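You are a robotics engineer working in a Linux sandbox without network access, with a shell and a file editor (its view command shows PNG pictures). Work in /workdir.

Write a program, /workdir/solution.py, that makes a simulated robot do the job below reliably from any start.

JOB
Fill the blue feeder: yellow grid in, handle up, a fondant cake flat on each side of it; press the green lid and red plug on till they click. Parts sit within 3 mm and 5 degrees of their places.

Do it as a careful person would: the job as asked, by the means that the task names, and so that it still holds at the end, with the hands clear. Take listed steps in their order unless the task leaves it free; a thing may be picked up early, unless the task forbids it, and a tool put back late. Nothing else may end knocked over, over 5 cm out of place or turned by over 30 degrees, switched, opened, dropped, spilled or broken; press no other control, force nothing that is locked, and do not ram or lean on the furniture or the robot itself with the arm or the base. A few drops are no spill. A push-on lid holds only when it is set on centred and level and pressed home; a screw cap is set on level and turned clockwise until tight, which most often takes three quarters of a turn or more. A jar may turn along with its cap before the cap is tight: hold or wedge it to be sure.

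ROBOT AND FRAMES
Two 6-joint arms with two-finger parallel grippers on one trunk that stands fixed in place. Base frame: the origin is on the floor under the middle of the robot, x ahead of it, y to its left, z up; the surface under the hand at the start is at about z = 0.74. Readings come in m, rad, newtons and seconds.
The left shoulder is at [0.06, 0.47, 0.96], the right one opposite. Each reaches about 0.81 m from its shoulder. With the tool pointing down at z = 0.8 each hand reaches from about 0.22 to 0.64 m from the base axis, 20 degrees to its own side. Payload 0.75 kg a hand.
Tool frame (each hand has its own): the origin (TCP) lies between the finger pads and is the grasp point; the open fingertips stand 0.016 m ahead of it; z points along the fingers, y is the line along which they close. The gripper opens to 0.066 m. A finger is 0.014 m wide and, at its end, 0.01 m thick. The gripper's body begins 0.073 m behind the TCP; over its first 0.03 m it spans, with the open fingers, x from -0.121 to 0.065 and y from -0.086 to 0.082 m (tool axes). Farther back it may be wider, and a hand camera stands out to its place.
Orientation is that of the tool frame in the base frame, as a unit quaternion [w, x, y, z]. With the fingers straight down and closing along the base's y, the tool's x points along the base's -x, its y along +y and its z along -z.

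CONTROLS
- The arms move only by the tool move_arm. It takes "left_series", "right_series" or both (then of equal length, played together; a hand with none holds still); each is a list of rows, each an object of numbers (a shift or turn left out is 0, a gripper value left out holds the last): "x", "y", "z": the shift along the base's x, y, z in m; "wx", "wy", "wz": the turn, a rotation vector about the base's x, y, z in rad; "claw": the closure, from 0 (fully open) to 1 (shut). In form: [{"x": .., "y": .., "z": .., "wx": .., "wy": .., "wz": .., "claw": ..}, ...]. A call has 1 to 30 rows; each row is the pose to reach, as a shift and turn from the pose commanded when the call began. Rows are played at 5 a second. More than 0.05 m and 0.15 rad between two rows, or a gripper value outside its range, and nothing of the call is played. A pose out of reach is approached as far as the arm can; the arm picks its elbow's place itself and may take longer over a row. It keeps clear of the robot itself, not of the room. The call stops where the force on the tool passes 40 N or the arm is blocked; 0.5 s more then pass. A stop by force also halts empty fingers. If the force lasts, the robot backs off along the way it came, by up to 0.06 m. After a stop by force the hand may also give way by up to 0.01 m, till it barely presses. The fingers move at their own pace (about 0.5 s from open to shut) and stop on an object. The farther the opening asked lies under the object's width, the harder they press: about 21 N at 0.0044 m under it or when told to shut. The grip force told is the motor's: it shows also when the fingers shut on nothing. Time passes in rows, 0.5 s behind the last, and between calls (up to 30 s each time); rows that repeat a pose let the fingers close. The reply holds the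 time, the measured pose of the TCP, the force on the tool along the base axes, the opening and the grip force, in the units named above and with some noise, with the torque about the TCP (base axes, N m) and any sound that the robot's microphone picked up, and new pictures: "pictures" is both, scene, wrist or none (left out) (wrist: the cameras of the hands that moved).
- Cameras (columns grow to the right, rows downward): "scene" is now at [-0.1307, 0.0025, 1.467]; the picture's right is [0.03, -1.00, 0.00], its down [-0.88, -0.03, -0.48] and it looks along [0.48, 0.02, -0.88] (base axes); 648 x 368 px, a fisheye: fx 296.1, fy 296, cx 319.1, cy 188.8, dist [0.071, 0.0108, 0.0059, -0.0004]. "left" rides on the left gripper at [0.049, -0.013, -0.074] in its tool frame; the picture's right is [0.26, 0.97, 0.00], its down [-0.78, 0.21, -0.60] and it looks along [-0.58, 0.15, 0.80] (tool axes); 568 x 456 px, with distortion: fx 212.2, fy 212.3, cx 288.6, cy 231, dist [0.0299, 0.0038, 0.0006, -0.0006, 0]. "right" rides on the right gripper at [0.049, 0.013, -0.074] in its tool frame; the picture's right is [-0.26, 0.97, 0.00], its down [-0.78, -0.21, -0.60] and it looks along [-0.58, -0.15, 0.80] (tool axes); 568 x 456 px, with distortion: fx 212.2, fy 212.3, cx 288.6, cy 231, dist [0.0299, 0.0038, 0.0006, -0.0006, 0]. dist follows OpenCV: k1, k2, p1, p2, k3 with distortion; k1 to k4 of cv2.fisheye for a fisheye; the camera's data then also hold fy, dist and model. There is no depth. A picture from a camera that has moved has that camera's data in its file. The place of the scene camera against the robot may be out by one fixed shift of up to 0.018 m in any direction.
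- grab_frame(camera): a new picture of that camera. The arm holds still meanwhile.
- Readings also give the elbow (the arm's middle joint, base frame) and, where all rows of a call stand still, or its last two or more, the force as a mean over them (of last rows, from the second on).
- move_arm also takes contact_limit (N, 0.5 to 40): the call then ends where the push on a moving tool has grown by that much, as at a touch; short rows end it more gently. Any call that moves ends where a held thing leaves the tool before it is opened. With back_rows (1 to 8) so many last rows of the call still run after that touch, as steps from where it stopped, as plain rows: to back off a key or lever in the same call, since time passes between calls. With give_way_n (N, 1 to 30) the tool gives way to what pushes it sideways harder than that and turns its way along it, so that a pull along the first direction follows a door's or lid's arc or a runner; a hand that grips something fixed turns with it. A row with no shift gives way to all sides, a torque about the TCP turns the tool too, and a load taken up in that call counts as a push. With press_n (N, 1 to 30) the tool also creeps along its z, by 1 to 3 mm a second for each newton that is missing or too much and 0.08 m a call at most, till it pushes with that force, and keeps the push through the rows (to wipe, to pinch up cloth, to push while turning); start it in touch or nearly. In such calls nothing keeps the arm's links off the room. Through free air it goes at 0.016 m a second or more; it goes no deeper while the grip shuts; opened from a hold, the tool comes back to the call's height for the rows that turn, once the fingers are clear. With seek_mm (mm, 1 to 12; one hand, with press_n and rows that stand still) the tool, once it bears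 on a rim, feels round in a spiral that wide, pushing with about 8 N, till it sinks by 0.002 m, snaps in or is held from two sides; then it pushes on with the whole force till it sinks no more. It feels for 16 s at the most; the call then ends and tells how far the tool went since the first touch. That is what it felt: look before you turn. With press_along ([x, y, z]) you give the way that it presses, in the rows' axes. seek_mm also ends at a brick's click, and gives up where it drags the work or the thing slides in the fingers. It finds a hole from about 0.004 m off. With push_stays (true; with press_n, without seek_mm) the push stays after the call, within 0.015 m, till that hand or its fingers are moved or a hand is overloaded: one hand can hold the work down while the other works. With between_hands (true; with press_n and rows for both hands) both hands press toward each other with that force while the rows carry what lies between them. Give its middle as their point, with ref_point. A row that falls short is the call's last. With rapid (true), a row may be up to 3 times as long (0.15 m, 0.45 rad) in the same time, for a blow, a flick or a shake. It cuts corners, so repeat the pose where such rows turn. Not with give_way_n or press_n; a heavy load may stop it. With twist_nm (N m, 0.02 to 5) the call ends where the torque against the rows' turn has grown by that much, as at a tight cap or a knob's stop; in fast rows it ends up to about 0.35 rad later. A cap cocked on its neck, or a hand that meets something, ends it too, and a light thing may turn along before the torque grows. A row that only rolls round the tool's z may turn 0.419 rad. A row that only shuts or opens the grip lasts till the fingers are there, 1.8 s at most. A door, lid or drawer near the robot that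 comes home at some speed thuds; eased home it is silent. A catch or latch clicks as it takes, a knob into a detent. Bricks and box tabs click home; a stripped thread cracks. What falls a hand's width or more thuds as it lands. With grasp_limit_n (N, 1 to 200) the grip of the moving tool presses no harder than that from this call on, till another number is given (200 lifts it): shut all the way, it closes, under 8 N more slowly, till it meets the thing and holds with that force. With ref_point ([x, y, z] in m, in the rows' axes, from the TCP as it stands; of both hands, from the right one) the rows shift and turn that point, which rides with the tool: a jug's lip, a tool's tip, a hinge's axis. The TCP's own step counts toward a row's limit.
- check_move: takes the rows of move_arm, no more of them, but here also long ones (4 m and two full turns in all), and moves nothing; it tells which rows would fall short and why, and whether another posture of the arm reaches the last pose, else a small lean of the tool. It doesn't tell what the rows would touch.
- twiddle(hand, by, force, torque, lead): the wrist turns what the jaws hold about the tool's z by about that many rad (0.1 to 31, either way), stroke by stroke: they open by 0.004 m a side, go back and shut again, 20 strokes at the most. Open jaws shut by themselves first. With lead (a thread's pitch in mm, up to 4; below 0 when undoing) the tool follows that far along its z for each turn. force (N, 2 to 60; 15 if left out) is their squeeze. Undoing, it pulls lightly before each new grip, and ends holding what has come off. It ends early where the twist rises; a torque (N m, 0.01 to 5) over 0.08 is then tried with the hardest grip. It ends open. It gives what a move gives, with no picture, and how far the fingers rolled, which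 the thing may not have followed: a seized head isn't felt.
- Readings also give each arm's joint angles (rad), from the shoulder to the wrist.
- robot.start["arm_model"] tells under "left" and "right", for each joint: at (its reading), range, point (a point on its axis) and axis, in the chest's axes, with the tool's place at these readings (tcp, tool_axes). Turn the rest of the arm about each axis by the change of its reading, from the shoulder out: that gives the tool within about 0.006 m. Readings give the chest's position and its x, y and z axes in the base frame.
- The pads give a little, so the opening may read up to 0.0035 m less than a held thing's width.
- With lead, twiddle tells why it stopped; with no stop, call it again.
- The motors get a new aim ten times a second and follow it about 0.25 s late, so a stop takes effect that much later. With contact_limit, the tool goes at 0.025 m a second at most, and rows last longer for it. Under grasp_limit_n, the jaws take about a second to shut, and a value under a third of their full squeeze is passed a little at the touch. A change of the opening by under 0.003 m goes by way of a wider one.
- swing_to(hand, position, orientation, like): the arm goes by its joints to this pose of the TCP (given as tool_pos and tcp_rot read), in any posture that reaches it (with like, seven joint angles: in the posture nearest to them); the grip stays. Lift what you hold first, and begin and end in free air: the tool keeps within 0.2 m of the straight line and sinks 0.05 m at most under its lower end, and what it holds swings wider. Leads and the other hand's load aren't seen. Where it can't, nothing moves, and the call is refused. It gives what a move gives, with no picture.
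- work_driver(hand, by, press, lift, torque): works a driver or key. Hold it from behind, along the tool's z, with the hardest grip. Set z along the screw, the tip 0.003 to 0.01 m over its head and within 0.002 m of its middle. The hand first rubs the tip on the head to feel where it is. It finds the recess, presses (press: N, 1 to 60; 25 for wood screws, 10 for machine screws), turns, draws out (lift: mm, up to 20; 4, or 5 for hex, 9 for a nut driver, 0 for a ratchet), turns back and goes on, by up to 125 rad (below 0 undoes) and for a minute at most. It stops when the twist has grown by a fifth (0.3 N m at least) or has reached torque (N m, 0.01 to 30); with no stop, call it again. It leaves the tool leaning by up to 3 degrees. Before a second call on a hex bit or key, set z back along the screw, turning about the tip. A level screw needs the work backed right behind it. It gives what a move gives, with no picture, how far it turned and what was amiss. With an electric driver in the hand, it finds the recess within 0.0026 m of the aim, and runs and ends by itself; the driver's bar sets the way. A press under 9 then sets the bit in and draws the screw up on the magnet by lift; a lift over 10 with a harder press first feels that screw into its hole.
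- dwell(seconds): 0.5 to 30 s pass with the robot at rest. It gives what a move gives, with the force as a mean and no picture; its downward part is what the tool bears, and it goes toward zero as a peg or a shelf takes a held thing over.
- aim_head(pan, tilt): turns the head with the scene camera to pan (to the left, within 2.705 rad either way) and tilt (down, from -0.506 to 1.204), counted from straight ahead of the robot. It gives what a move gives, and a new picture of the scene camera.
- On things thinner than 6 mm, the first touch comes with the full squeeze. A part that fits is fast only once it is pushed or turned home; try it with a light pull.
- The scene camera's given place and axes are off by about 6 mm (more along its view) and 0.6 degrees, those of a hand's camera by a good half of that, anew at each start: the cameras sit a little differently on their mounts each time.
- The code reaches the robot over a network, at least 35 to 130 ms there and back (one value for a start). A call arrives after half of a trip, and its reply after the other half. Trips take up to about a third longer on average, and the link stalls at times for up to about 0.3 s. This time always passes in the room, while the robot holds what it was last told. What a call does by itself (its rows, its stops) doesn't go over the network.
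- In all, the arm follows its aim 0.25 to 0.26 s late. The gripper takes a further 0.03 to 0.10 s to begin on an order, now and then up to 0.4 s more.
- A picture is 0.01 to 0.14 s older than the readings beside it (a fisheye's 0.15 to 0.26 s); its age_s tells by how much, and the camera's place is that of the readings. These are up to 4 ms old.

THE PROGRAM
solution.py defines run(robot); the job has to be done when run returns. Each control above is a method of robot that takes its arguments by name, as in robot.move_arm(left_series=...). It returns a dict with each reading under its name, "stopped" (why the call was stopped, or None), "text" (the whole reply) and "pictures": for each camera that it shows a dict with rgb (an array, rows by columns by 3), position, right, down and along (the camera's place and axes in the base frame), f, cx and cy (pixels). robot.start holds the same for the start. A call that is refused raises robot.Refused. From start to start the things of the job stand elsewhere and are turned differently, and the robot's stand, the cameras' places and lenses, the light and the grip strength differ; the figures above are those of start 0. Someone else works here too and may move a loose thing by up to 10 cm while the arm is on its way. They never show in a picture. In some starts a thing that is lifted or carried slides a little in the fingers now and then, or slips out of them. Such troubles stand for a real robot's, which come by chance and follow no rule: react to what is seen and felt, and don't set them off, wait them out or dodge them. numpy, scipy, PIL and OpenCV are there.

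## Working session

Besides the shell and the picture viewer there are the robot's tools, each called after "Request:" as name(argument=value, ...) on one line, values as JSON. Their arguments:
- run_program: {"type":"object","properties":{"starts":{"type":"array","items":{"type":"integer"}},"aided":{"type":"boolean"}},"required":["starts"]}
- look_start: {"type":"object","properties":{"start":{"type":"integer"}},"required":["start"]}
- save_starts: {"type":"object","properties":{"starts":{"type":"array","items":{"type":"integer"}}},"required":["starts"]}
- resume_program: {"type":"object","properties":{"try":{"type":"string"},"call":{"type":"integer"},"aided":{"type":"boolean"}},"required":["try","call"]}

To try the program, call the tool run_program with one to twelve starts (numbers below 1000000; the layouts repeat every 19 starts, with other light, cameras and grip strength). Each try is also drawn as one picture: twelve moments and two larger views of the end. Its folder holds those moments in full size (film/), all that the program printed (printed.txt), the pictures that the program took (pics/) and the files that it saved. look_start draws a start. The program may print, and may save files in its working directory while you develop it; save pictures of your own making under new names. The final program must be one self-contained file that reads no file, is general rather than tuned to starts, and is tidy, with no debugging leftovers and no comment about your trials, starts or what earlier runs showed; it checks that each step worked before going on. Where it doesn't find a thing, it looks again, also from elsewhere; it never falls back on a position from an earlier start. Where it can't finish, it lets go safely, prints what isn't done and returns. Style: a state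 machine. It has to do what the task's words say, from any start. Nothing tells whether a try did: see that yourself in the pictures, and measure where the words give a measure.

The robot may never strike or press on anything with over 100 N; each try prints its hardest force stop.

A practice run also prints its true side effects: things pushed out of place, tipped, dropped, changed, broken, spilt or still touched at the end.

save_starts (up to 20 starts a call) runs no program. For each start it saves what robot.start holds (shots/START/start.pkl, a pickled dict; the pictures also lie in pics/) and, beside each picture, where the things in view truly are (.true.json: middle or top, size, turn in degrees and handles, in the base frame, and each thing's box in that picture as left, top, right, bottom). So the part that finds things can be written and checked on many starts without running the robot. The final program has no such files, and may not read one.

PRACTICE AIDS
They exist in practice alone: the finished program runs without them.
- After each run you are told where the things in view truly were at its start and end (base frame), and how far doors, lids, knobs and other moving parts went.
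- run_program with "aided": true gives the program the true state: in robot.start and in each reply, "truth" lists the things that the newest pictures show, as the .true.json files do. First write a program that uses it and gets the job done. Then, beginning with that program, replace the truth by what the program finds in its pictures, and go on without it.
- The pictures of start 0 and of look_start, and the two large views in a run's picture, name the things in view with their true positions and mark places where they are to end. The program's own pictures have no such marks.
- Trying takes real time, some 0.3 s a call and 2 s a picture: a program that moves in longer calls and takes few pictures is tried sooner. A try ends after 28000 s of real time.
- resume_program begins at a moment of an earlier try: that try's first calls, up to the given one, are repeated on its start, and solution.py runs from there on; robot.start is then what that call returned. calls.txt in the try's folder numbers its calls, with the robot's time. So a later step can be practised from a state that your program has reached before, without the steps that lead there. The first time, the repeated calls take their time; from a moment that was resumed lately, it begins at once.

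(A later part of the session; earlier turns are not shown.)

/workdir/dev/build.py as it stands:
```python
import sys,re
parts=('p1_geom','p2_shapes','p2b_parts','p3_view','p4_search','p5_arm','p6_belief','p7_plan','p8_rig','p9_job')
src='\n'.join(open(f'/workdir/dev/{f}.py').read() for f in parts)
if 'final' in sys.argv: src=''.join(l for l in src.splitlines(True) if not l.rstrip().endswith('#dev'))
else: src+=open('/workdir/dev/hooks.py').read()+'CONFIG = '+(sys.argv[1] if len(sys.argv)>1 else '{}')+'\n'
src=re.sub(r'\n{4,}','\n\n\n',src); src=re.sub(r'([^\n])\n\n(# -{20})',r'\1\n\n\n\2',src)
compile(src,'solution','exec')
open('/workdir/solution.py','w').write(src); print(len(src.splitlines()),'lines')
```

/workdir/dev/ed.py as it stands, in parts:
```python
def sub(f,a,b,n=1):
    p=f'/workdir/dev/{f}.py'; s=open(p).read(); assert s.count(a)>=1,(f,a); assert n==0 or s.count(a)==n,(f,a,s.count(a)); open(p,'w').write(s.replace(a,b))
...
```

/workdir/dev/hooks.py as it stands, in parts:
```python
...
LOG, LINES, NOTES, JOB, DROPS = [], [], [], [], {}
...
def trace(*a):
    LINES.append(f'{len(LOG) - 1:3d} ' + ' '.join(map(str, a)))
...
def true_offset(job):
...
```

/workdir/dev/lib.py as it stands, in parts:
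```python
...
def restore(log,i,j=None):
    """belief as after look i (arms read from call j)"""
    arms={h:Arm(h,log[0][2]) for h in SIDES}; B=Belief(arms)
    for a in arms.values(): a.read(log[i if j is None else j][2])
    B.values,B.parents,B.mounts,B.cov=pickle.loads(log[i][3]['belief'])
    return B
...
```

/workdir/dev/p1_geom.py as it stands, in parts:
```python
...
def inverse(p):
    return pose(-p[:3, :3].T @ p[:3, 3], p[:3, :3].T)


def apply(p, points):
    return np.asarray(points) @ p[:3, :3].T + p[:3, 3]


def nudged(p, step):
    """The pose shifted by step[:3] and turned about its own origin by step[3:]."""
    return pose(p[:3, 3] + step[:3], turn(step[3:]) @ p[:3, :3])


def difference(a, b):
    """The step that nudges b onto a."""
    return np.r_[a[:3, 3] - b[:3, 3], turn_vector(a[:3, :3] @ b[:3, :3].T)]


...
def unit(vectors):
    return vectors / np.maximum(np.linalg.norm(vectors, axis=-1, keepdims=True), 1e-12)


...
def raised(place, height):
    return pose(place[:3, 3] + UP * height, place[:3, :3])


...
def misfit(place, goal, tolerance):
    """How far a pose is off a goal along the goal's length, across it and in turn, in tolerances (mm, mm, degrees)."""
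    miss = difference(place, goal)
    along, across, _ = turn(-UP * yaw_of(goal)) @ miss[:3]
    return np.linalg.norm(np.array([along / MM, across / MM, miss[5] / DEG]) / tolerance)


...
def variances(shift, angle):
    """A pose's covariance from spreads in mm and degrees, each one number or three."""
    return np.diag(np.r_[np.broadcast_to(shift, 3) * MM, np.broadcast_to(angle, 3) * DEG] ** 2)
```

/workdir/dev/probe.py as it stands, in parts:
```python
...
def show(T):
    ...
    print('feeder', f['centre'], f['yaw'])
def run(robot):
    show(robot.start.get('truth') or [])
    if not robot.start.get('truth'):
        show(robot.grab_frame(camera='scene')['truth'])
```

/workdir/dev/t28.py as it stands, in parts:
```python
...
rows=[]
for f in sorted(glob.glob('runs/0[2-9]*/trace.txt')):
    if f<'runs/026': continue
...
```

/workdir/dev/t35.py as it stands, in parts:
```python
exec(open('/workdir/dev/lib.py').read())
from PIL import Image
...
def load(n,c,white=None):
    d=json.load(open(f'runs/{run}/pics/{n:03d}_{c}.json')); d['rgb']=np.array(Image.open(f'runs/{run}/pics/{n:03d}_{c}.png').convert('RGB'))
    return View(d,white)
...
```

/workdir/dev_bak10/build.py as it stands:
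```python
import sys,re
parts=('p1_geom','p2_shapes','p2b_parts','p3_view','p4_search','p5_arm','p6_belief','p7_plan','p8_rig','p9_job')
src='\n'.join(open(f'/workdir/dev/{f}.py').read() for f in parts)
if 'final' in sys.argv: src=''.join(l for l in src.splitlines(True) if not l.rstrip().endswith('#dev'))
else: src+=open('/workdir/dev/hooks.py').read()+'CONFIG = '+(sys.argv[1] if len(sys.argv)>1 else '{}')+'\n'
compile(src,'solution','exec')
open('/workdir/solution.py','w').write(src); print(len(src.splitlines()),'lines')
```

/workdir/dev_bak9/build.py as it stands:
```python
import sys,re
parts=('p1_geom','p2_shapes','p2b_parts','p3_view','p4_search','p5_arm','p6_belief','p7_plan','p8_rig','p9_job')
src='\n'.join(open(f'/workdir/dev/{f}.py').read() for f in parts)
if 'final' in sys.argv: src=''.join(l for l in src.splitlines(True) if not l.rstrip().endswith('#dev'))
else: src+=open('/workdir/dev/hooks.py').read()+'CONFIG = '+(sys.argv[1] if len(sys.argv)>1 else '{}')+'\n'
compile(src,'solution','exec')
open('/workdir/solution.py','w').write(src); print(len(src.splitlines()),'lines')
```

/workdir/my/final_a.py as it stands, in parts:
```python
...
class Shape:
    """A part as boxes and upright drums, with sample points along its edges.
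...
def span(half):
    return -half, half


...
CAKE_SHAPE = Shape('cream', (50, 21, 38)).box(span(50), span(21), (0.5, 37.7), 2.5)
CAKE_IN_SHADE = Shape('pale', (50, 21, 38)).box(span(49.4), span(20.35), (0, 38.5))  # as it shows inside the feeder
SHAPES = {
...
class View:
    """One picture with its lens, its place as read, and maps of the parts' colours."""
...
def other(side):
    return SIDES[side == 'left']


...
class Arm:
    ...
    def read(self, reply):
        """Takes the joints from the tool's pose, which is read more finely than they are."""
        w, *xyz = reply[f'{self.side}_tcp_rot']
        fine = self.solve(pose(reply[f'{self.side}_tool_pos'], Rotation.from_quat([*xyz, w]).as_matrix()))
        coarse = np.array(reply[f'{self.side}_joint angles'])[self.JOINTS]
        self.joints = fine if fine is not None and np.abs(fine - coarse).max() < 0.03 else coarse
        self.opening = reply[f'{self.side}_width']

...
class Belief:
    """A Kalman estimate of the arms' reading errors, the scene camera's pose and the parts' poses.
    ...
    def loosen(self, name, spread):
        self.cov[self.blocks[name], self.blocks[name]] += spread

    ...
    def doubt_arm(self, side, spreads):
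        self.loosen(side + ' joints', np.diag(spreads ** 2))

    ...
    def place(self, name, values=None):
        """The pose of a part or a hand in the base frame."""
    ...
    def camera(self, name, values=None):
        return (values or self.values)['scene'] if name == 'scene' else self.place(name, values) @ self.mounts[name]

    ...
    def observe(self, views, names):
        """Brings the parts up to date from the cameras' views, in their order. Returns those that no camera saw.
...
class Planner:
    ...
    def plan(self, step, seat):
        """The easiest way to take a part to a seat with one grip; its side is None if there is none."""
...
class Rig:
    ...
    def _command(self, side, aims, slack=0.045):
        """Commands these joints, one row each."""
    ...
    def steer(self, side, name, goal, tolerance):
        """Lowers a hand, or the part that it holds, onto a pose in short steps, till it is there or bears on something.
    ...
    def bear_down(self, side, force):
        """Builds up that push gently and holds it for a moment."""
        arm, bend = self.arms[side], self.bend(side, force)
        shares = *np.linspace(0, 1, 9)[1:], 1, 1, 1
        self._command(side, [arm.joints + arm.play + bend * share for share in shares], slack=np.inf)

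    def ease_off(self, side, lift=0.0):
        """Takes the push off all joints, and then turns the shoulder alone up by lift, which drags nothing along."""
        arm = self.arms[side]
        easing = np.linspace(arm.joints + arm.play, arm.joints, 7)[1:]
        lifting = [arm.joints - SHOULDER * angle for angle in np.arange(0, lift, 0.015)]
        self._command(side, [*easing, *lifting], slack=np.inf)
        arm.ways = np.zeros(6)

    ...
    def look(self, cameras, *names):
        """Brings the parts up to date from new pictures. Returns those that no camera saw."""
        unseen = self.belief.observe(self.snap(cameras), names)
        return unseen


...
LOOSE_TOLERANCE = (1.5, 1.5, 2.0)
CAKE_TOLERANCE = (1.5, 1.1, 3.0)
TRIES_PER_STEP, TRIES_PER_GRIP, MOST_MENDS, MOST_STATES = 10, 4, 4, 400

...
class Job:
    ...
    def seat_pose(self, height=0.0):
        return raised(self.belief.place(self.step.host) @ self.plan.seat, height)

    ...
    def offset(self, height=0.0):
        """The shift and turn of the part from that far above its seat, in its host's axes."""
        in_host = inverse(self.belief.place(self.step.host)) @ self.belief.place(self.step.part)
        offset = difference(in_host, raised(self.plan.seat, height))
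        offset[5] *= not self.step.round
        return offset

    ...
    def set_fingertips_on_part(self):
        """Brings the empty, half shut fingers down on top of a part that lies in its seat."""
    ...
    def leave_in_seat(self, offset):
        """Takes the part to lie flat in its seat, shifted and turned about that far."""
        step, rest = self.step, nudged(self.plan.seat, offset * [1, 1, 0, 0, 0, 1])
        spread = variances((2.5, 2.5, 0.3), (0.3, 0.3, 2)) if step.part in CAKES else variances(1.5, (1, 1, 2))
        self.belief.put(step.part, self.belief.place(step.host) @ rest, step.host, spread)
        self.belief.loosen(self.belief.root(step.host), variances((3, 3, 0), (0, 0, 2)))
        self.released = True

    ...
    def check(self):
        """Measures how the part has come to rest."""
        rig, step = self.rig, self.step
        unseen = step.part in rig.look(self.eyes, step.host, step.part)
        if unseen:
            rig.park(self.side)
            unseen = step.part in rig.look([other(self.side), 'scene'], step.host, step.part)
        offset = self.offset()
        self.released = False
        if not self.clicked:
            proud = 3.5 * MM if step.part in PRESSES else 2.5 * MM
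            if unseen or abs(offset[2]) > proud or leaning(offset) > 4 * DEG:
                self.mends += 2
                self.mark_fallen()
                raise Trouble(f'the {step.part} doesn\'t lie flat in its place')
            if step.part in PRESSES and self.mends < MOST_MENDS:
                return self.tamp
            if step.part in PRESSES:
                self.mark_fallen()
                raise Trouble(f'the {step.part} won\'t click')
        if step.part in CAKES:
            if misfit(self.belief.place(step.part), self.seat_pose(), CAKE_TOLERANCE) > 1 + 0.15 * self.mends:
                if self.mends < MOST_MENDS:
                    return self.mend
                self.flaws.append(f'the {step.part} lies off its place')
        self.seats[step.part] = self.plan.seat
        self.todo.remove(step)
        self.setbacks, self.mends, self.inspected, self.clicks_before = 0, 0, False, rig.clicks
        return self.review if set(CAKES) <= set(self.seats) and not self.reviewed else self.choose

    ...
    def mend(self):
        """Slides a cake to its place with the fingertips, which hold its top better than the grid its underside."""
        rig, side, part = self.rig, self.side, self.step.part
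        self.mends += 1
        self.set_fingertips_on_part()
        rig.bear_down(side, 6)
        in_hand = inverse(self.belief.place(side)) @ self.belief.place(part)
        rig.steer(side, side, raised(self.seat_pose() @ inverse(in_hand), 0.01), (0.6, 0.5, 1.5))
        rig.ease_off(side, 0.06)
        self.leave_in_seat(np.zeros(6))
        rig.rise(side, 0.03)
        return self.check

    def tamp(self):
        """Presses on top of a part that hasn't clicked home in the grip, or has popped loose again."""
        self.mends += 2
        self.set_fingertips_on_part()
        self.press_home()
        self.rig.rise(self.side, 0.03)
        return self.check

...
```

View /workdir/my/a.png

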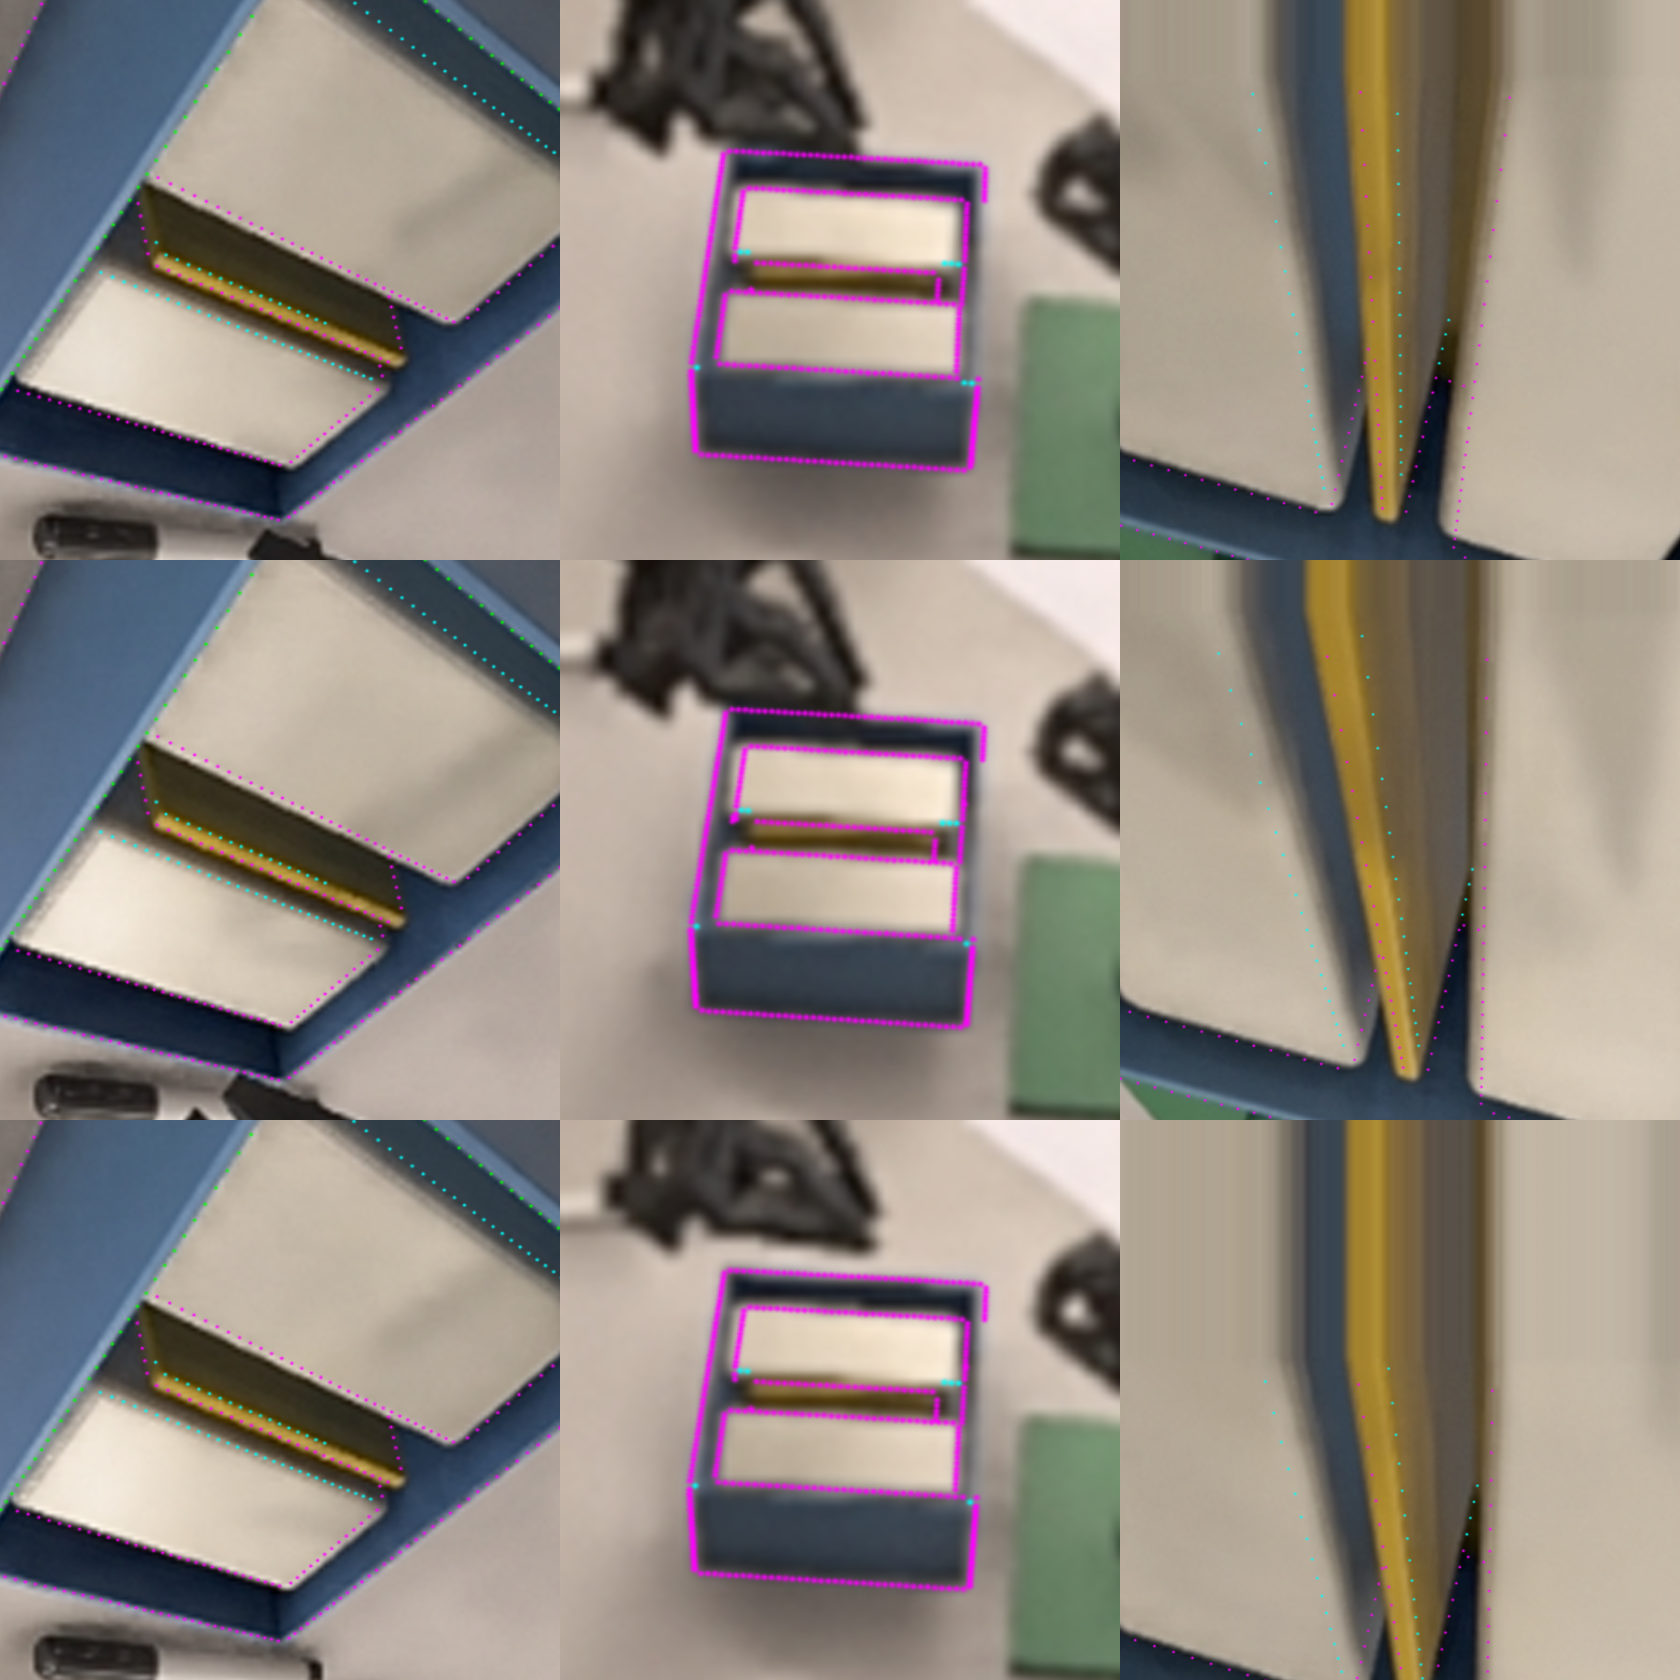

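```bash
cd /workdir; cat > dev/t36.py <<'EOF'
exec(open('/workdir/dev/lib.py').read())
import re,os
rows=[]
for f in sorted(glob.glob('runs/0[34]*/trace.txt')):
    if f<'runs/036' or not os.path.exists(f.replace('trace.txt','log.pkl')): continue
    items=[(int(m[1]),m[2],np.array(m[3].split(),float),float(m[4]),float(m[5])) for m in re.finditer(r'(\d+) FINAL offset (\w+ cake) \[(.*?)\] TRUE (\S+) (\S+) z766',open(f).read())]
    if not items: continue
    log=pickle.load(open(f.replace('trace.txt','log.pkl'),'rb'))
    for i,part,est,tx,ty in items:
        try: B=restore(log,i)
        except Exception as e: continue
        Fi=inverse(B.place(FEEDER)); c=apply(Fi,B.place(part)[:3,3])
        eyes={s:apply(Fi,B.camera(s)[:3,3])-c for s in (*SIDES,'scene')}
        own=min(SIDES,key=lambda s:np.linalg.norm(apply(Fi,B.place(s)[:3,3])-c))
        rows.append((f[5:18],est[0]-tx,est[1]-ty,*unit(eyes[own])[:2],*unit(eyes[other(own)])[:2],*unit(eyes['scene'])[:2],np.sign(c[1])))
pickle.dump(rows,open('my/bias.pkl','wb'))
A=np.array([r[1:] for r in rows]); print(len(A),'rms',np.sqrt((A[:,:2]**2).mean(0)))
for k in (0,1):
    X=np.c_[A[:,2+k],A[:,4+k],A[:,6+k],A[:,8]]; w=np.linalg.lstsq(X,A[:,k],rcond=None)[0]
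    print(k,'own,obs,scene,side',w,'res',(A[:,k]-X@w).std(),'max',np.abs(A[:,k]).max())
EOF
python3 dev/t36.py
```

```text
129 rms [0.72 0.52]
0 own,obs,scene,side [ 1.13  0.02  0.57 -0.09] res 0.5426541062333557 max 1.9000000000000001
1 own,obs,scene,side [ 3.05  0.66 -0.55  0.21] res 0.4133500646719024 max 1.2
```

```bash
cd /workdir; nproc; cat > dev/t37.py <<'EOF'
exec(open('/workdir/dev/lib.py').read())
import re,os
cases=[]
for f in sorted(glob.glob('runs/0[34]*/trace.txt')):
    if f<'runs/036' or not os.path.exists(f.replace('trace.txt','log.pkl')): continue
    items=[(int(m[1]),m[2],np.array(m[3].split(),float),float(m[4]),float(m[5])) for m in re.finditer(r'(\d+) FINAL offset (\w+ cake) \[(.*?)\] TRUE (\S+) (\S+) z766',open(f).read())]
    if not items: continue
    log=pickle.load(open(f.replace('trace.txt','log.pkl'),'rb'))
    for i,part,est,tx,ty in items:
        st=[s for s in log[i-1][3].get('states',[]) if s[0]=='check']
        if not st: continue
        start={k:v for k,v in log[0][2].items() if k!='pictures'}
        cases.append((f[5:18],start,log[i][2],st[-1][1],part,est,tx,ty))
pickle.dump(cases,open('my/checks.pkl','wb')); print(len(cases))
EOF
python3 dev/t37.py
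cat > dev/t38.py <<'EOF'
exec(open('/workdir/dev/lib.py').read())
def note(*a): pass
import multiprocessing as mp
cases=pickle.load(open('my/checks.pkl','rb'))
def one(a):
    global CAKE_IN_SHADE
    k,(hl,hw,h)=a; CAKE_IN_SHADE=Shape('pale',(50,21,38)).box(span(hl),span(hw),(0,h))
    name,start,rep,fz,part,est,tx,ty=cases[k]; d=pickle.loads(fz)
    arms={s:Arm(s,start) for s in SIDES}; B=Belief(arms); vars(B).update(d['belief'])
    for s,arm in arms.items(): arm.read(rep); B.doubt_arm(s,BACKLASH*(1 if s in d['rig']['stirred'] else .15))
    B.loosen('scene',variances(.1,.01))
    views={c:View(rep['pictures'][c],d['rig']['whites'][c]) for c in d['job']['eyes']}
    B.observe(views,[FEEDER,part]); seat=d['plan'][5]
    o=difference(inverse(B.place(FEEDER))@B.place(part),seat)/MM
    Fi=inverse(B.place(FEEDER)); c=apply(Fi,B.place(part)[:3,3]); own=d['plan'][2]
    eyes={s:unit(apply(Fi,B.camera(s)[:3,3])-c) for s in (*SIDES,'scene')}
    return o[0]-tx,o[1]-ty,*eyes[own][:2],*eyes[other(own)][:2],*eyes['scene'][:2],np.sign(c[1])
for dims in eval(sys.argv[1]):
    with mp.Pool() as p: A=np.array(p.map(one,[(k,dims) for k in range(len(cases))]))
    print(dims,'rms',np.sqrt((A[:,:2]**2).mean(0)),'max',np.abs(A[:,:2]).max(0),*[np.linalg.lstsq(np.c_[A[:,2+k],A[:,4+k],A[:,6+k],A[:,8]],A[:,k],rcond=None)[0] for k in (0,1)],flush=True)
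EOF
time OMP_NUM_THREADS=1 python3 dev/t38.py "[(49.4,20.35,38.5),(48.9,20.35,38.5),(48.5,20.35,38.5),(48.9,20.35,38.0),(48.9,20.0,38.5),(49.4,20.35,37.8)]"
```

```text
2
129
(49.4, 20.35, 38.5) rms [0.72 0.52] max [1.9  1.24] [ 1.12  0.01  0.62 -0.09] [ 3.    0.67 -0.55  0.21]
(48.9, 20.35, 38.5) rms [0.67 0.53] max [1.8  1.21] [ 0.92 -0.02  0.19 -0.05] [ 3.28  0.76 -0.53  0.21]
(48.5, 20.35, 38.5) rms [0.66 0.54] max [1.71 1.26] [ 0.54 -0.14 -0.41 -0.08] [ 3.5   0.82 -0.51  0.21]
(48.9, 20.35, 38.0) rms [0.67 0.52] max [1.78 1.26] [ 0.49 -0.25 -0.05 -0.09] [ 2.92  0.55 -0.55  0.21]
Still running in the background as job /tmp/bash_jobs.1000/4bc2100b34be (pid 7125).
```

```bash
cd /workdir; cat /tmp/bash_jobs.1000/4bc2100b34be/stdout | tail -3; cp -r dev dev_bak11; cat dev/ed.py; python3 - <<'EOF'
exec(open('/workdir/dev/ed.py').read())
sub('p8_rig','''    def ease_off(self''','''    def rest_on(self, side, force):
        """Has the shoulder and the elbow push the hand down with that force beyond their friction."""
        arm, bend = self.arms[side], self.bend(side, force)
        lead = np.r_[arm.play[0], (bend + np.sign(bend) * PLAY)[1:3], arm.play[3:]]
        self._command(side, arm.joints + np.linspace(arm.play, lead, 6)[1:], slack=np.inf)
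        arm.ways[:3] = 0
        trace('   rest', force, LOG[-1][2][side + '_contact_force'], LOG[-1][2][side + '_tool_pos'])  #dev

    def ease_off(self''')
sub('p9_job','''        """Slides a cake to its place with the fingertips, which hold its top better than the grid its underside."""
        rig, side, part = self.rig, self.side, self.step.part
        self.mends += 1
        self.set_fingertips_on_part()
        rig.bear_down(side, 6)
        in_hand = inverse(self.belief.place(side)) @ self.belief.place(part)
        rig.steer(side, side, raised(self.seat_pose() @ inverse(in_hand), 0.01), (0.6, 0.5, 1.5))
        rig.ease_off(side, 0.06)
        self.leave_in_seat(np.zeros(6))
''','''        """Slides a cake to its place with the fingertips, which hold its top better than the grid its underside.

        The soft arm swallows a part of each push, so the cake is looked at between the pushes.
        """
        rig, side, part = self.rig, self.side, self.step.part
        self.mends += 1
        self.set_fingertips_on_part()
        for _ in range(MOST_PUSHES):
            rig.rest_on(side, 7)
            in_hand = inverse(self.belief.place(side)) @ self.belief.place(part)
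            rig.steer(side, side, raised(self.seat_pose() @ inverse(in_hand), 0.01), (0.6, 0.5, 1.5))
            self.leave_in_seat(self.offset() / 2)
            unseen = rig.look(self.eyes, FEEDER, part)
            trace('   pushed', unseen, show(self.offset()), true_offset(self))  #dev
            if unseen or misfit(self.belief.place(part), self.seat_pose(), CAKE_TOLERANCE) < 0.75:
                break
        rig.ease_off(side, 0.06)
        self.leave_in_seat(self.offset())
''')
sub('p9_job','''        if step.part in CAKES:
            if misfit(self.belief.place(step.part), self.seat_pose(), CAKE_TOLERANCE) > 1 + 0.15 * self.mends:
                if self.mends < MOST_MENDS:
                    return self.mend
                self.flaws.append(f'the {step.part} lies off its place')
''','''        if step.part in CAKES:
            place, seat = self.belief.place(step.part), self.seat_pose()
            if misfit(place, seat, CAKE_TOLERANCE) > 1 + 0.15 * self.mends and self.mends < MOST_MENDS:
                return self.mend
            if misfit(place, seat, CAKE_LIMIT) > 1:
                self.flaws.append(f'the {step.part} lies off its place')
''')
sub('p9_job','''CAKE_TOLERANCE = (1.5, 1.1, 3.0)
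TRIES_PER_STEP, TRIES_PER_GRIP, MOST_MENDS, MOST_STATES = 10, 4, 4, 400''','''CAKE_TOLERANCE, CAKE_LIMIT = (1.6, 1.1, 3.0), (2.8, 2.0, 5.0)  # what is aimed for, and what still counts as in place
TRIES_PER_STEP, TRIES_PER_GRIP, MOST_MENDS, MOST_PUSHES, MOST_STATES = 10, 4, 4, 4, 400''')
sub('p2b_parts','box(span(49.4), span(20.35), (0, 38.5))','box(span(48.8), span(20.35), (0, 38.2))')
sub('hooks','''def run(robot):
''','''def wander():
    """test aid: has each cake mended to several random spots"""
    plain, left, true, rng = Job.check, {}, {}, np.random.default_rng(CONFIG.get('seed', 1))
    def check(self):
        part, todo, seats, reviewed = self.step.part, list(self.todo), dict(self.seats), self.reviewed
        state = plain(self)
        if part in CAKES and len(self.todo) < len(todo) and left.setdefault(part, CONFIG['wander']) > 0:
            left[part] -= 1; true.setdefault(part, self.plan.seat); self.todo, self.seats = todo, seats
            while True:
                seat = nudged(true[part], np.r_[rng.uniform(-3, 3) * MM, rng.uniform(-3.5, 3.5) * MM, 0, 0, 0, rng.uniform(-1, 1) * DEG] * (left[part] > 0))
                if not left[part] or np.linalg.norm((seat - self.plan.seat)[:3, 3]) > 2 * MM: break
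            self.plan = self.plan._replace(seat=seat); trace('   WANDER', show(self.offset()))
            return self.mend
        return state
    Job.check = check
def run(robot):
    if CONFIG.get('wander'): wander()
''')
EOF
python3 dev/build.py "{'todo':['grid','first cake','second cake'],'wander':4}"; python3 -c "print([(n,n%19) for n in range(232,300) if n%19 in (18,10,3,8,2,15)])"
```

```text
(48.9, 20.35, 38.5) rms [0.67 0.53] max [1.8  1.21] [ 0.92 -0.02  0.19 -0.05] [ 3.28  0.76 -0.53  0.21]
(48.5, 20.35, 38.5) rms [0.66 0.54] max [1.71 1.26] [ 0.54 -0.14 -0.41 -0.08] [ 3.5   0.82 -0.51  0.21]
(48.9, 20.35, 38.0) rms [0.67 0.52] max [1.78 1.26] [ 0.49 -0.25 -0.05 -0.09] [ 2.92  0.55 -0.55  0.21]
def sub(f,a,b,n=1):
    p=f'/workdir/dev/{f}.py'; s=open(p).read(); assert s.count(a)>=1,(f,a); assert n==0 or s.count(a)==n,(f,a,s.count(a)); open(p,'w').write(s.replace(a,b))
def between(f,a,b,new):
    p=f'/workdir/dev/{f}.py'; s=open(p).read(); i=s.index(a); j=len(s) if b is None else s.index(b,i); open(p,'w').write(s[:i]+new+s[j:])
2231 lines
[(236, 8), (238, 10), (243, 15), (246, 18), (249, 2), (250, 3), (255, 8), (257, 10), (262, 15), (265, 18), (268, 2), (269, 3), (274, 8), (276, 10), (281, 15), (284, 18), (287, 2), (288, 3), (293, 8), (295, 10)]
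```

Request:
run_program(starts=[284,238,269], aided=true)

```text
start 284: the program ran to its end; ended at 1078 s after 811 calls; force stops 0; side effects: none; picture: runs/059_start284/film.png
truly, at the start (base frame, m): fondant feeder middle [0.527, 0.041, 0.767], turned -91.0 degrees; bee grid middle [0.537, 0.226, 0.762], turned 178.0 degrees; fondant cake middle [0.406, 0.268, 0.759], turned -109.0 degrees; fondant cake middle [0.549, 0.363, 0.759], turned 85.0 degrees; feeder lid middle [0.482, -0.099, 0.754], turned -92.0 degrees; vent plug middle [0.473, -0.208, 0.751], turned 14.0 degrees; kitchen scale tare button middle [0.414, -0.39, 0.759], slid to -0.0 (shut 0.0, open 0.002); kitchen scale middle [0.49, -0.335, 0.749], turned -90.0 degrees
truly, at the end (base frame, m): fondant feeder middle [0.552, 0.064, 0.767], turned -89.0 degrees; bee grid middle [0.553, 0.065, 0.766], turned 91.0 degrees; fondant cake middle [0.586, 0.061, 0.766], turned 89.0 degrees; fondant cake middle [0.521, 0.065, 0.766], turned 90.0 degrees; feeder lid middle [0.482, -0.099, 0.754], turned -92.0 degrees; vent plug middle [0.473, -0.208, 0.751], turned 14.0 degrees; kitchen scale middle [0.49, -0.335, 0.749], turned -90.0 degrees; wire bow middle [0.698, 0.7, 0.75], turned -90.0 degrees
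truly, parts that move: kitchen scale tare button slides from 0 (shut) to 2 (open) mm: -0 at the start, -0 to -0 on the way, -0 at the end; opened carton front flap turns from 0 (shut) to 150 (open) degrees: -0 at the start, -0 to -0 on the way, -0 at the end; opened carton left flap turns from 0 (shut) to 150 (open) degrees: -0 at the start, -0 to -0 on the way, -0 at the end
mend: the left arm fell short
mend: the left arm fell short
mend: the left arm fell short
mend: the left arm fell short
mend: the left arm fell short
mend: the left arm fell short
mend: the left arm fell short
The feeder is filled and shut.
t 1077.8  grid [1.1 0.6 0.7 -0.0 -0.5 -0.1] TRUE 1.0 1.0 z767 yaw0 feeder [529, 41, 767];  first cake [0.7 0.0 -0.3 0.1 -0.0 -0.3] TRUE 1.0 0.5 z766 yaw0 feeder [529, 41, 767];  first cake [0.7 0.9 -0.3 0.0 -0.0 0.3] TRUE 0.9 0.3 z766 yaw-0 feeder [528, 41, 767];  first cake [0.9 4.4 -1.6 -1.0 -0.1 -0.3] TRUE 2.6 11.9 z766 yaw0 feeder [524, 47, 767];  first cake [1.1 0.3 -0.1 0.0 0.1 0.1] TRUE 0.8 -0.1 z766 yaw0 feeder [525, 50, 767];  first cake [0.8 -0.0 -0.2 0.1 0.2 -0.8] TRUE 1.3 -0.3 z766 yaw-0 feeder [525, 50, 767];  first cake [-0.6 -0.3 -0.2 0.1 -0.1 -0.4] TRUE -0.5 -0.5 z766 yaw0 feeder [525, 50, 767];  second cake [2.0 0.2 -0.1 0.0 0.0 -0.2] TRUE 1.6 -0.5 z766 yaw0 feeder [525, 50, 767];  second cake [0.1 0.0 0.0 -0.0 0.0 -0.0] TRUE -0.4 -0.5 z766 yaw-0 feeder [525, 50, 767];  second cake [0.5 -2.7 0.1 0.6 -0.2 0.5] TRUE 1.0 -4.9 z766 yaw-0 feeder [543, 54, 767];  second cake [-0.4 0.2 0.1 -0.1 0.1 -0.2] TRUE -1.1 0.0 z766 yaw-1 feeder [543, 54, 767];  second cake [-1.8 -3.5 0.5 0.7 -0.1 -0.4] TRUE -2.7 -8.4 z766 yaw0 feeder [543, 55, 767];  second cake [0.4 -3.3 0.7 0.9 -0.3 -0.3] TRUE 0.6 -8.4 z766 yaw0 feeder [542, 55, 767];  second cake [0.7 0.2 0.1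 -0.0 0.1 -1.1] TRUE 0.8 0.6 z766 yaw-0 feeder [542, 55, 767];  second cake [-2.4 -5.3 0.6 1.0 -0.0 0.4] TRUE -1.2 -12.2 z766 yaw0 feeder [554, 57, 767];  second cake [-0.5 0.1 0.0 -0.0 0.1 -1.3] TRUE -0.8 -0.2 z766 yaw-1 feeder [554, 57, 767];  second cake [-0.3 -0.5 0.1 -0.0 0.1 -0.6] TRUE -1.1 -0.5 z766 yaw-1 feeder [554, 57, 767];  review [] [-0.6 6.9 -0.2 0.1 -0.1 -0.8] 6.27;  first cake [-0.8 7.0 -0.2 -0.0 -0.0 -0.8] TRUE -1.7 6.6 z766 yaw-1 feeder [554, 57, 767];  first cake [1.8 8.4 -2.3 -0.8 -0.1 0.0] TRUE 4.7 10.4 z766 yaw0 feeder [554, 60, 767];  first cake [3.8 8.7 -1.1 -1.1 -0.3 0.1] TRUE 4.7 9.4 z766 yaw-1 feeder [552, 64, 767];  first cake [1.1 -0.1 -0.2 0.1 0.1 -0.4] TRUE 1.5 -0.5 z766 yaw-1 feeder [552, 64, 767]

start 238: the program ran to its end; ended at 660 s after 443 calls; force stops 0; side effects: none; picture: runs/059_start238/film.png
truly, at the start (base frame, m): fondant feeder middle [0.286, 0.066, 0.767], turned -91.0 degrees; bee grid middle [0.301, 0.238, 0.762], turned -109.0 degrees; fondant cake middle [0.419, 0.182, 0.759], turned 84.0 degrees; fondant cake middle [0.282, 0.355, 0.759], turned -2.0 degrees; feeder lid middle [0.304, -0.076, 0.754], turned -88.0 degrees; vent plug middle [0.223, -0.179, 0.751], turned -79.0 degrees; marker pen middle [0.48, 0.13, 0.749], turned -82.0 degrees; silicone spatula middle [0.51, 0.36, 0.746], turned -86.0 degrees; kitchen scale middle [0.29, -0.335, 0.749], turned -90.0 degrees; top wax paper sheet middle [0.564, -0.193, 0.741]; middle wax paper sheet middle [0.563, -0.195, 0.741]; bottom wax paper sheet middle [0.562, -0.197, 0.74]; opened carton front flap middle [0.738, 0.117, 0.985], turned to -0.0 degrees (shut 0.0, open 150.0); opened carton left flap middle [0.768, 0.181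, 0.989], turned to -0.0 degrees (shut 0.0, open 150.0); kitchen scale tare button middle [0.214, -0.39, 0.759], slid to -0.0 (shut 0.0, open 0.002)
truly, at the end (base frame, m): fondant feeder middle [0.285, 0.068, 0.767], turned -90.0 degrees; bee grid middle [0.284, 0.069, 0.766], turned 90.0 degrees; fondant cake middle [0.253, 0.068, 0.766], turned 90.0 degrees; fondant cake middle [0.317, 0.069, 0.766], turned 90.0 degrees; feeder lid middle [0.304, -0.076, 0.754], turned -88.0 degrees; vent plug middle [0.223, -0.179, 0.751], turned -79.0 degrees; wire bow middle [0.498, 0.7, 0.75], turned -90.0 degrees; kitchen scale tare button middle [0.214, -0.39, 0.759], slid to -0.0 (shut 0.0, open 0.002); kitchen scale middle [0.29, -0.335, 0.749], turned -90.0 degrees; silicone spatula middle [0.51, 0.36, 0.746], turned -86.0 degrees; yellow-ended wooden block middle [0.669, -0.322, 0.797], turned -135.0 degrees; plain wooden block middle [0.672, -0.337, 0.759], turned -137.0 degrees
truly, parts that move: opened carton front flap turns from 0 (shut) to 150 (open) degrees: -0 at the start, -0 to -0 on the way, -0 at the end; opened carton left flap turns from 0 (shut) to 150 (open) degrees: -0 at the start, -0 to -0 on the way, -0 at the end; kitchen scale tare button slides from 0 (shut) to 2 (open) mm: -0 at the start, -0 to -0 on the way, -0 at the end; opened carton right flap turns from 0 (shut) to 150 (open) degrees: -0 at the start, -0 to -0 on the way, -0 at the end
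The feeder is filled and shut.
t 659.7  grid [1.4 0.8 0.7 0.2 0.4 -0.1] TRUE 1.0 1.0 z767 yaw0 feeder [285, 68, 767];  first cake [0.1 -1.4 0.0 0.0 0.0 0.3] TRUE 0.0 -1.5 z766 yaw0 feeder [285, 68, 767];  first cake [1.0 0.1 0.1 -0.0 -0.0 -0.8] TRUE -0.0 0.5 z766 yaw-1 feeder [285, 69, 767];  first cake [0.4 0.4 -0.0 0.0 -0.0 -0.5] TRUE -0.1 0.3 z766 yaw-1 feeder [285, 69, 767];  first cake [0.4 -0.2 -0.0 0.0 -0.0 -0.1] TRUE -0.7 -0.2 z766 yaw0 feeder [285, 69, 767];  first cake [-0.7 1.0 -0.2 0.1 -0.1 -0.7] TRUE -0.2 0.7 z766 yaw-1 feeder [284, 68, 767];  first cake [1.3 0.0 0.1 -0.0 -0.1 -0.3] TRUE 1.0 0.5 z766 yaw-0 feeder [285, 69, 767];  second cake [0.1 -0.5 -0.1 0.0 0.0 -0.3] TRUE 0.0 0.5 z766 yaw-0 feeder [285, 69, 767];  second cake [0.5 0.5 -0.2 -0.0 0.1 -0.3] TRUE 0.3 1.1 z766 yaw-0 feeder [285, 68, 767];  second cake [-1.4 0.0 -0.1 -0.0 0.0 -0.6] TRUE -1.7 0.6 z766 yaw1 feeder [285, 68, 767];  second cake [-0.0 0.2 -0.0 -0.0 -0.0 -0.3] TRUE 1.2 0.9 z766 yaw0 feeder [285, 68, 767];  second cake [0.4 0.1 -0.1 0.0 0.1 -0.1] TRUE -0.0 0.5 z766 yaw0 feeder [285, 68, 767];  review [] [1.8 -0.1 -0.0 -0.0 -0.1 -0.4] 1.14

start 269: the program ran to its end; ended at 978 s after 538 calls; force stops 7, the hardest at 40 N; side effects: feeder cake1 was dropped, not set down; feeder tub was dropped, not set down; picture: runs/059_start269/film.png
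truly, at the start (base frame, m): fondant feeder middle [0.383, -0.11, 0.767], turned -90.0 degrees; bee grid middle [0.432, 0.067, 0.762], turned 0.0 degrees; fondant cake middle [0.394, 0.173, 0.759], turned 2.0 degrees; fondant cake middle [0.4, 0.311, 0.759], turned -171.0 degrees; feeder lid middle [0.382, -0.25, 0.754], turned -93.0 degrees; vent plug middle [0.46, -0.363, 0.751], turned -169.0 degrees; marker pen middle [0.58, -0.02, 0.749], turned -82.0 degrees; kitchen scale middle [0.39, -0.485, 0.749], turned -90.0 degrees; silicone spatula middle [0.61, 0.21, 0.746], turned -86.0 degrees; kitchen scale tare button middle [0.314, -0.54, 0.759], slid to -0.0 (shut 0.0, open 0.002); top wax paper sheet middle [0.664, -0.343, 0.741]; bottom wax paper sheet middle [0.662, -0.347, 0.74]
truly, at the end (base frame, m): fondant feeder middle [0.325, 0.531, 0.767], turned -31.0 degrees; bee grid middle [0.325, 0.531, 0.766], turned -31.0 degrees; fondant cake middle [0.299, 0.497, 0.766], turned 149.0 degrees; fondant cake middle [0.338, 0.561, 0.766], turned -31.0 degrees; feeder lid middle [0.382, -0.25, 0.754], turned -93.0 degrees; vent plug middle [0.46, -0.363, 0.751], turned -169.0 degrees; kitchen scale tare button middle [0.314, -0.54, 0.759], slid to -0.0 (shut 0.0, open 0.002); kitchen scale middle [0.39, -0.485, 0.749], turned -90.0 degrees; wire bow middle [0.598, 0.55, 0.75], turned -90.0 degrees; bottom wax paper sheet middle [0.662, -0.347, 0.74]; middle wax paper sheet middle [0.663, -0.345, 0.741]; top wax paper sheet middle [0.664, -0.343, 0.741]
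truly, parts that move: kitchen scale tare button slides from 0 (shut) to 2 (open) mm: -0 at the start, -0 to -0 on the way, -0 at the end; opened carton front flap turns from 0 (shut) to 150 (open) degrees: -0 at the start, -0 to -0 on the way, -0 at the end; opened carton left flap turns from 0 (shut) to 150 (open) degrees: -0 at the start, -0 to -0 on the way, -0 at the end
w the measured one
recover: the left arm fell short
check: stopped in row 5 (left hand): the force on the tool passed its limit at 40 N (the readings are from after the stop); the commanded pose is now the measured one
check: stopped in row 5 (left hand): the force on the tool passed its limit at 40 N (the readings are from after the stop); the commanded pose is now the measured one
check: stopped in row 5 (left hand): the force on the tool passed its limit at 40 N (the readings are from after the stop); the commanded pose is now the measured one
check: stopped in row 6 (left hand): the force on the tool passed its limit at 40 N (the readings are from after the stop); the commanded pose is now the measured one
check: the first cake doesn't lie flat in its place
reach: stopped in row 1 (left hand): the force on the tool passed its limit at 40 N (the readings are from after the stop); the commanded pose is now the measured one
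Not done: the first cake is not in its place
t 977.5  grid [0.7 0.6 0.4 -0.0 0.2 -0.1] TRUE 1.0 1.0 z767 yaw0 feeder [382, -111, 767];  first cake [-0.7 -0.9 -0.2 -0.1 -0.1 -0.3] TRUE -0.0 -0.5 z766 yaw0 feeder [382, -111, 767];  first cake [-1.0 -0.4 -0.1 -0.0 -0.0 0.2] TRUE -0.1 0.3 z766 yaw-1 feeder [382, -111, 767];  first cake [-0.5 -0.5 -0.2 -0.0 -0.1 -0.6] TRUE 0.3 -0.2 z766 yaw-1 feeder [382, -111, 767];  first cake [4.1 -6.0 -1.3 0.7 -0.2 -0.4] TRUE 1.5 -10.3 z766 yaw0 feeder [384, -105, 767];  first cake [2.5 -9.0 -1.7 1.8 0.1 -0.0] TRUE 1.6 -11.3 z766 yaw0 feeder [379, -100, 767];  first cake [-0.8 -7.0 -1.2 0.8 0.3 -0.2] TRUE -3.2 -7.3 z766 yaw-1 feeder [378, -94, 767];  first cake [-0.7 0.1 -0.3 -0.1 -0.1 -0.2] TRUE -1.2 0.7 z766 yaw0 feeder [378, -94, 767];  first cake [0.6 -0.4 -0.3 -0.1 -0.1 -0.2] TRUE -0.0 -0.5 z766 yaw0 feeder [378, -94, 767];  second cake [-1.1 -0.0 -0.1 -0.0 -0.0 -0.0] TRUE -1.0 -0.5 z766 yaw0 feeder [378, -94, 767];  second cake [-0.7 0.9 -0.4 -0.2 -0.4 -0.1] TRUE -1.7 2.1 z766 yaw0 feeder [387, -90, 767];  second cake [-0.5 -0.2 -0.1 -0.0 -0.1 -1.1] TRUE -0.7 -0.4 z766 yaw0 feeder [387, -90, 767];  second cake [-0.1 0.3 0.0 0.0 0.1 0.3] TRUE 0.2 0.9 z766 yaw1 feeder [387, -90, 767];  second cake [-0.9 -0.7 -0.1 -0.0 -0.1 0.0] TRUE -0.5 -0.5 z766 yaw0 feeder [387, -90, 767];  review [] [0.6 3.2 -0.4 0.0 -0.1 -0.1] 2.93;  first cake [0.2 3.5 -0.1 -0.0 0.1 -0.3] TRUE 0.5 3.5 z766 yaw-1 feeder [387, -90, 767];  first cake [0.9 -0.8 -0.1 -0.0 -0.1 -0.0] TRUE -0.2 -10.4 z965 yaw0 feeder [368, 573, 962]
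```

```bash
cd /workdir; grep -n "WANDER" runs/059_start284/trace.txt | head -3; awk '/WANDER/{c++} c>=1 && c<=2' runs/059_start284/trace.txt | grep -v "see" | cut -c1-220 | head -60
```

```text
66: 90    WANDER [0.6 -3.1 -0.3 0.1 -0.0 0.4]
77:117    WANDER [-1.9 5.4 -0.3 0.0 -0.0 -0.3]
113:243    WANDER [6.7 -2.8 -0.1 0.0 0.1 -0.2]
 90    WANDER [0.6 -3.1 -0.3 0.1 -0.0 0.4]
 90 == mend first cake
 98    steer 0.3/19 1.9/13 1.8/10 1.2/7 0.2/2 0.7/-1 [-0.9 0.4 -1.3 0.1 -0.3 -0.1]
 99    rest 7 [10.6, -9.0, 14.3] [0.4937, 0.036, 0.8015]
113    steer 6.4/-10 3.9/-10 3.5/-10 3.5/-10 3.1/-10 2.6/-10 1.8/-10 1.7/-10 1.7/-10 1.7/-10 1.6/-10 1.5/-10 1.6/-10 1.5/-10 1.0/-9 [0.4 0.4 -9.5 -2.5 2.2 0.1]
114    pushed [] [0.5 -0.2 -0.1 -0.0 -0.0 0.6] TRUE -0.1 -1.7 z766 yaw-0 feeder [528, 41, 767]
116 == check first cake
117 FINAL offset first cake [0.7 0.9 -0.3 0.0 -0.0 0.3] TRUE 0.9 0.3 z766 yaw-0 feeder [528, 41, 767]
117    WANDER [-1.9 5.4 -0.3 0.0 -0.0 -0.3]
117 == mend first cake
125    steer 1.1/27 0.4/21 0.4/17 1.0/9 1.5/4 0.8/4 0.3/-0 [-0.1 -0.4 -0.5 -0.5 -0.4 0.2]
126    rest 7 [9.5, -8.8, 15.4] [0.4896, 0.0361, 0.8016]
135    steer 11.2/-10 11.2/-10 10.1/-10 9.2/-10 9.4/-10 2.6/-10 2.0/-10 2.0/-10 2.0/-10 0.9/-10 [0.2 0.5 -9.8 2.7 -3.6 -0.1]
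136    pushed [] [1.3 -0.2 -0.2 0.1 0.1 -0.4] TRUE 1.3 -1.2 z766 yaw0 feeder [528, 41, 767]
137    rest 7 [8.8, -8.4, 17.2] [0.494, 0.0393, 0.8024]
158    steer 2.5/-10 2.6/-10 2.6/-10 3.1/-10 3.0/-10 3.2/-10 3.2/-10 3.3/-10 3.3/-10 3.3/-11 3.3/-11 3.4/-11 3.4/-11 3.5/-11 3.4/-11 3.3/-11 3.3/-11 3.3/-11 2.8/-11 2.8/-11 2.8/-11 0.6/-11 [0.3 0.2 -10.7 -5.4 3.5 0.2]
159    pushed [] [0.7 1.0 -0.1 -0.0 -0.0 0.1] TRUE 0.3 -0.2 z766 yaw-0 feeder [528, 41, 767]
160    rest 7 [-2.8, 4.6, 17.6] [0.4908, 0.0388, 0.8017]
179 TROUBLE the left arm fell short
179 == recover first cake
181 == check first cake
182 FINAL offset first cake [0.9 4.4 -1.6 -1.0 -0.1 -0.3] TRUE 2.6 11.9 z766 yaw0 feeder [524, 47, 767]
182 == mend first cake
190    steer 1.1/9 0.9/6 1.2/-1 1.4/2 0.3/0 [-0.4 0.1 0.4 0.4 -0.3 -0.1]
191    rest 7 [-0.6, 0.6, 14.6] [0.4828, 0.0469, 0.8018]
204    steer 15.8/-12 8.4/-12 4.1/-12 4.4/-12 4.2/-12 4.5/-11 5.1/-11 5.3/-11 5.3/-11 5.2/-11 5.3/-11 5.1/-11 3.4/-11 0.7/-11 [-0.1 -0.4 -10.7 3.7 -7.2 0.0]
205    pushed [] [-0.3 3.4 -0.3 0.2 0.0 0.3] TRUE 0.7 3.9 z766 yaw-0 feeder [524, 47, 767]
206    rest 7 [-8.2, 2.0, 16.7] [0.4896, 0.0437, 0.8035]
236    steer 6.5/-10 4.2/-10 9.5/-10 9.2/-10 9.5/-10 9.7/-10 9.3/-10 9.6/-11 9.8/-11 8.3/-11 7.6/-11 7.4/-11 7.3/-12 7.2/-11 7.3/-11 7.9/-11 7.8/-11 7.9/-11 7.8/-11 7.9/-10 6.3/-10 1.1/-10 1.8/-10 1.5/-10 1.5/-10 1.3/-10
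237    pushed [] [-1.5 0.1 -0.3 0.2 0.0 -0.1] TRUE -1.2 -0.2 z766 yaw-0 feeder [525, 50, 767]
238    rest 7 [-2.0, -1.5, 16.1] [0.4934, 0.0449, 0.8037]
239    steer 2.4/-10 0.9/-11 [-0.1 -0.5 -10.5 0.2 0.5 0.1]
240    pushed [] [-0.7 0.1 -0.3 0.2 -0.0 0.0] TRUE -0.2 -0.1 z766 yaw-0 feeder [525, 50, 767]
242 == check first cake
243 FINAL offset first cake [1.1 0.3 -0.1 0.0 0.1 0.1] TRUE 0.8 -0.1 z766 yaw0 feeder [525, 50, 767]
```

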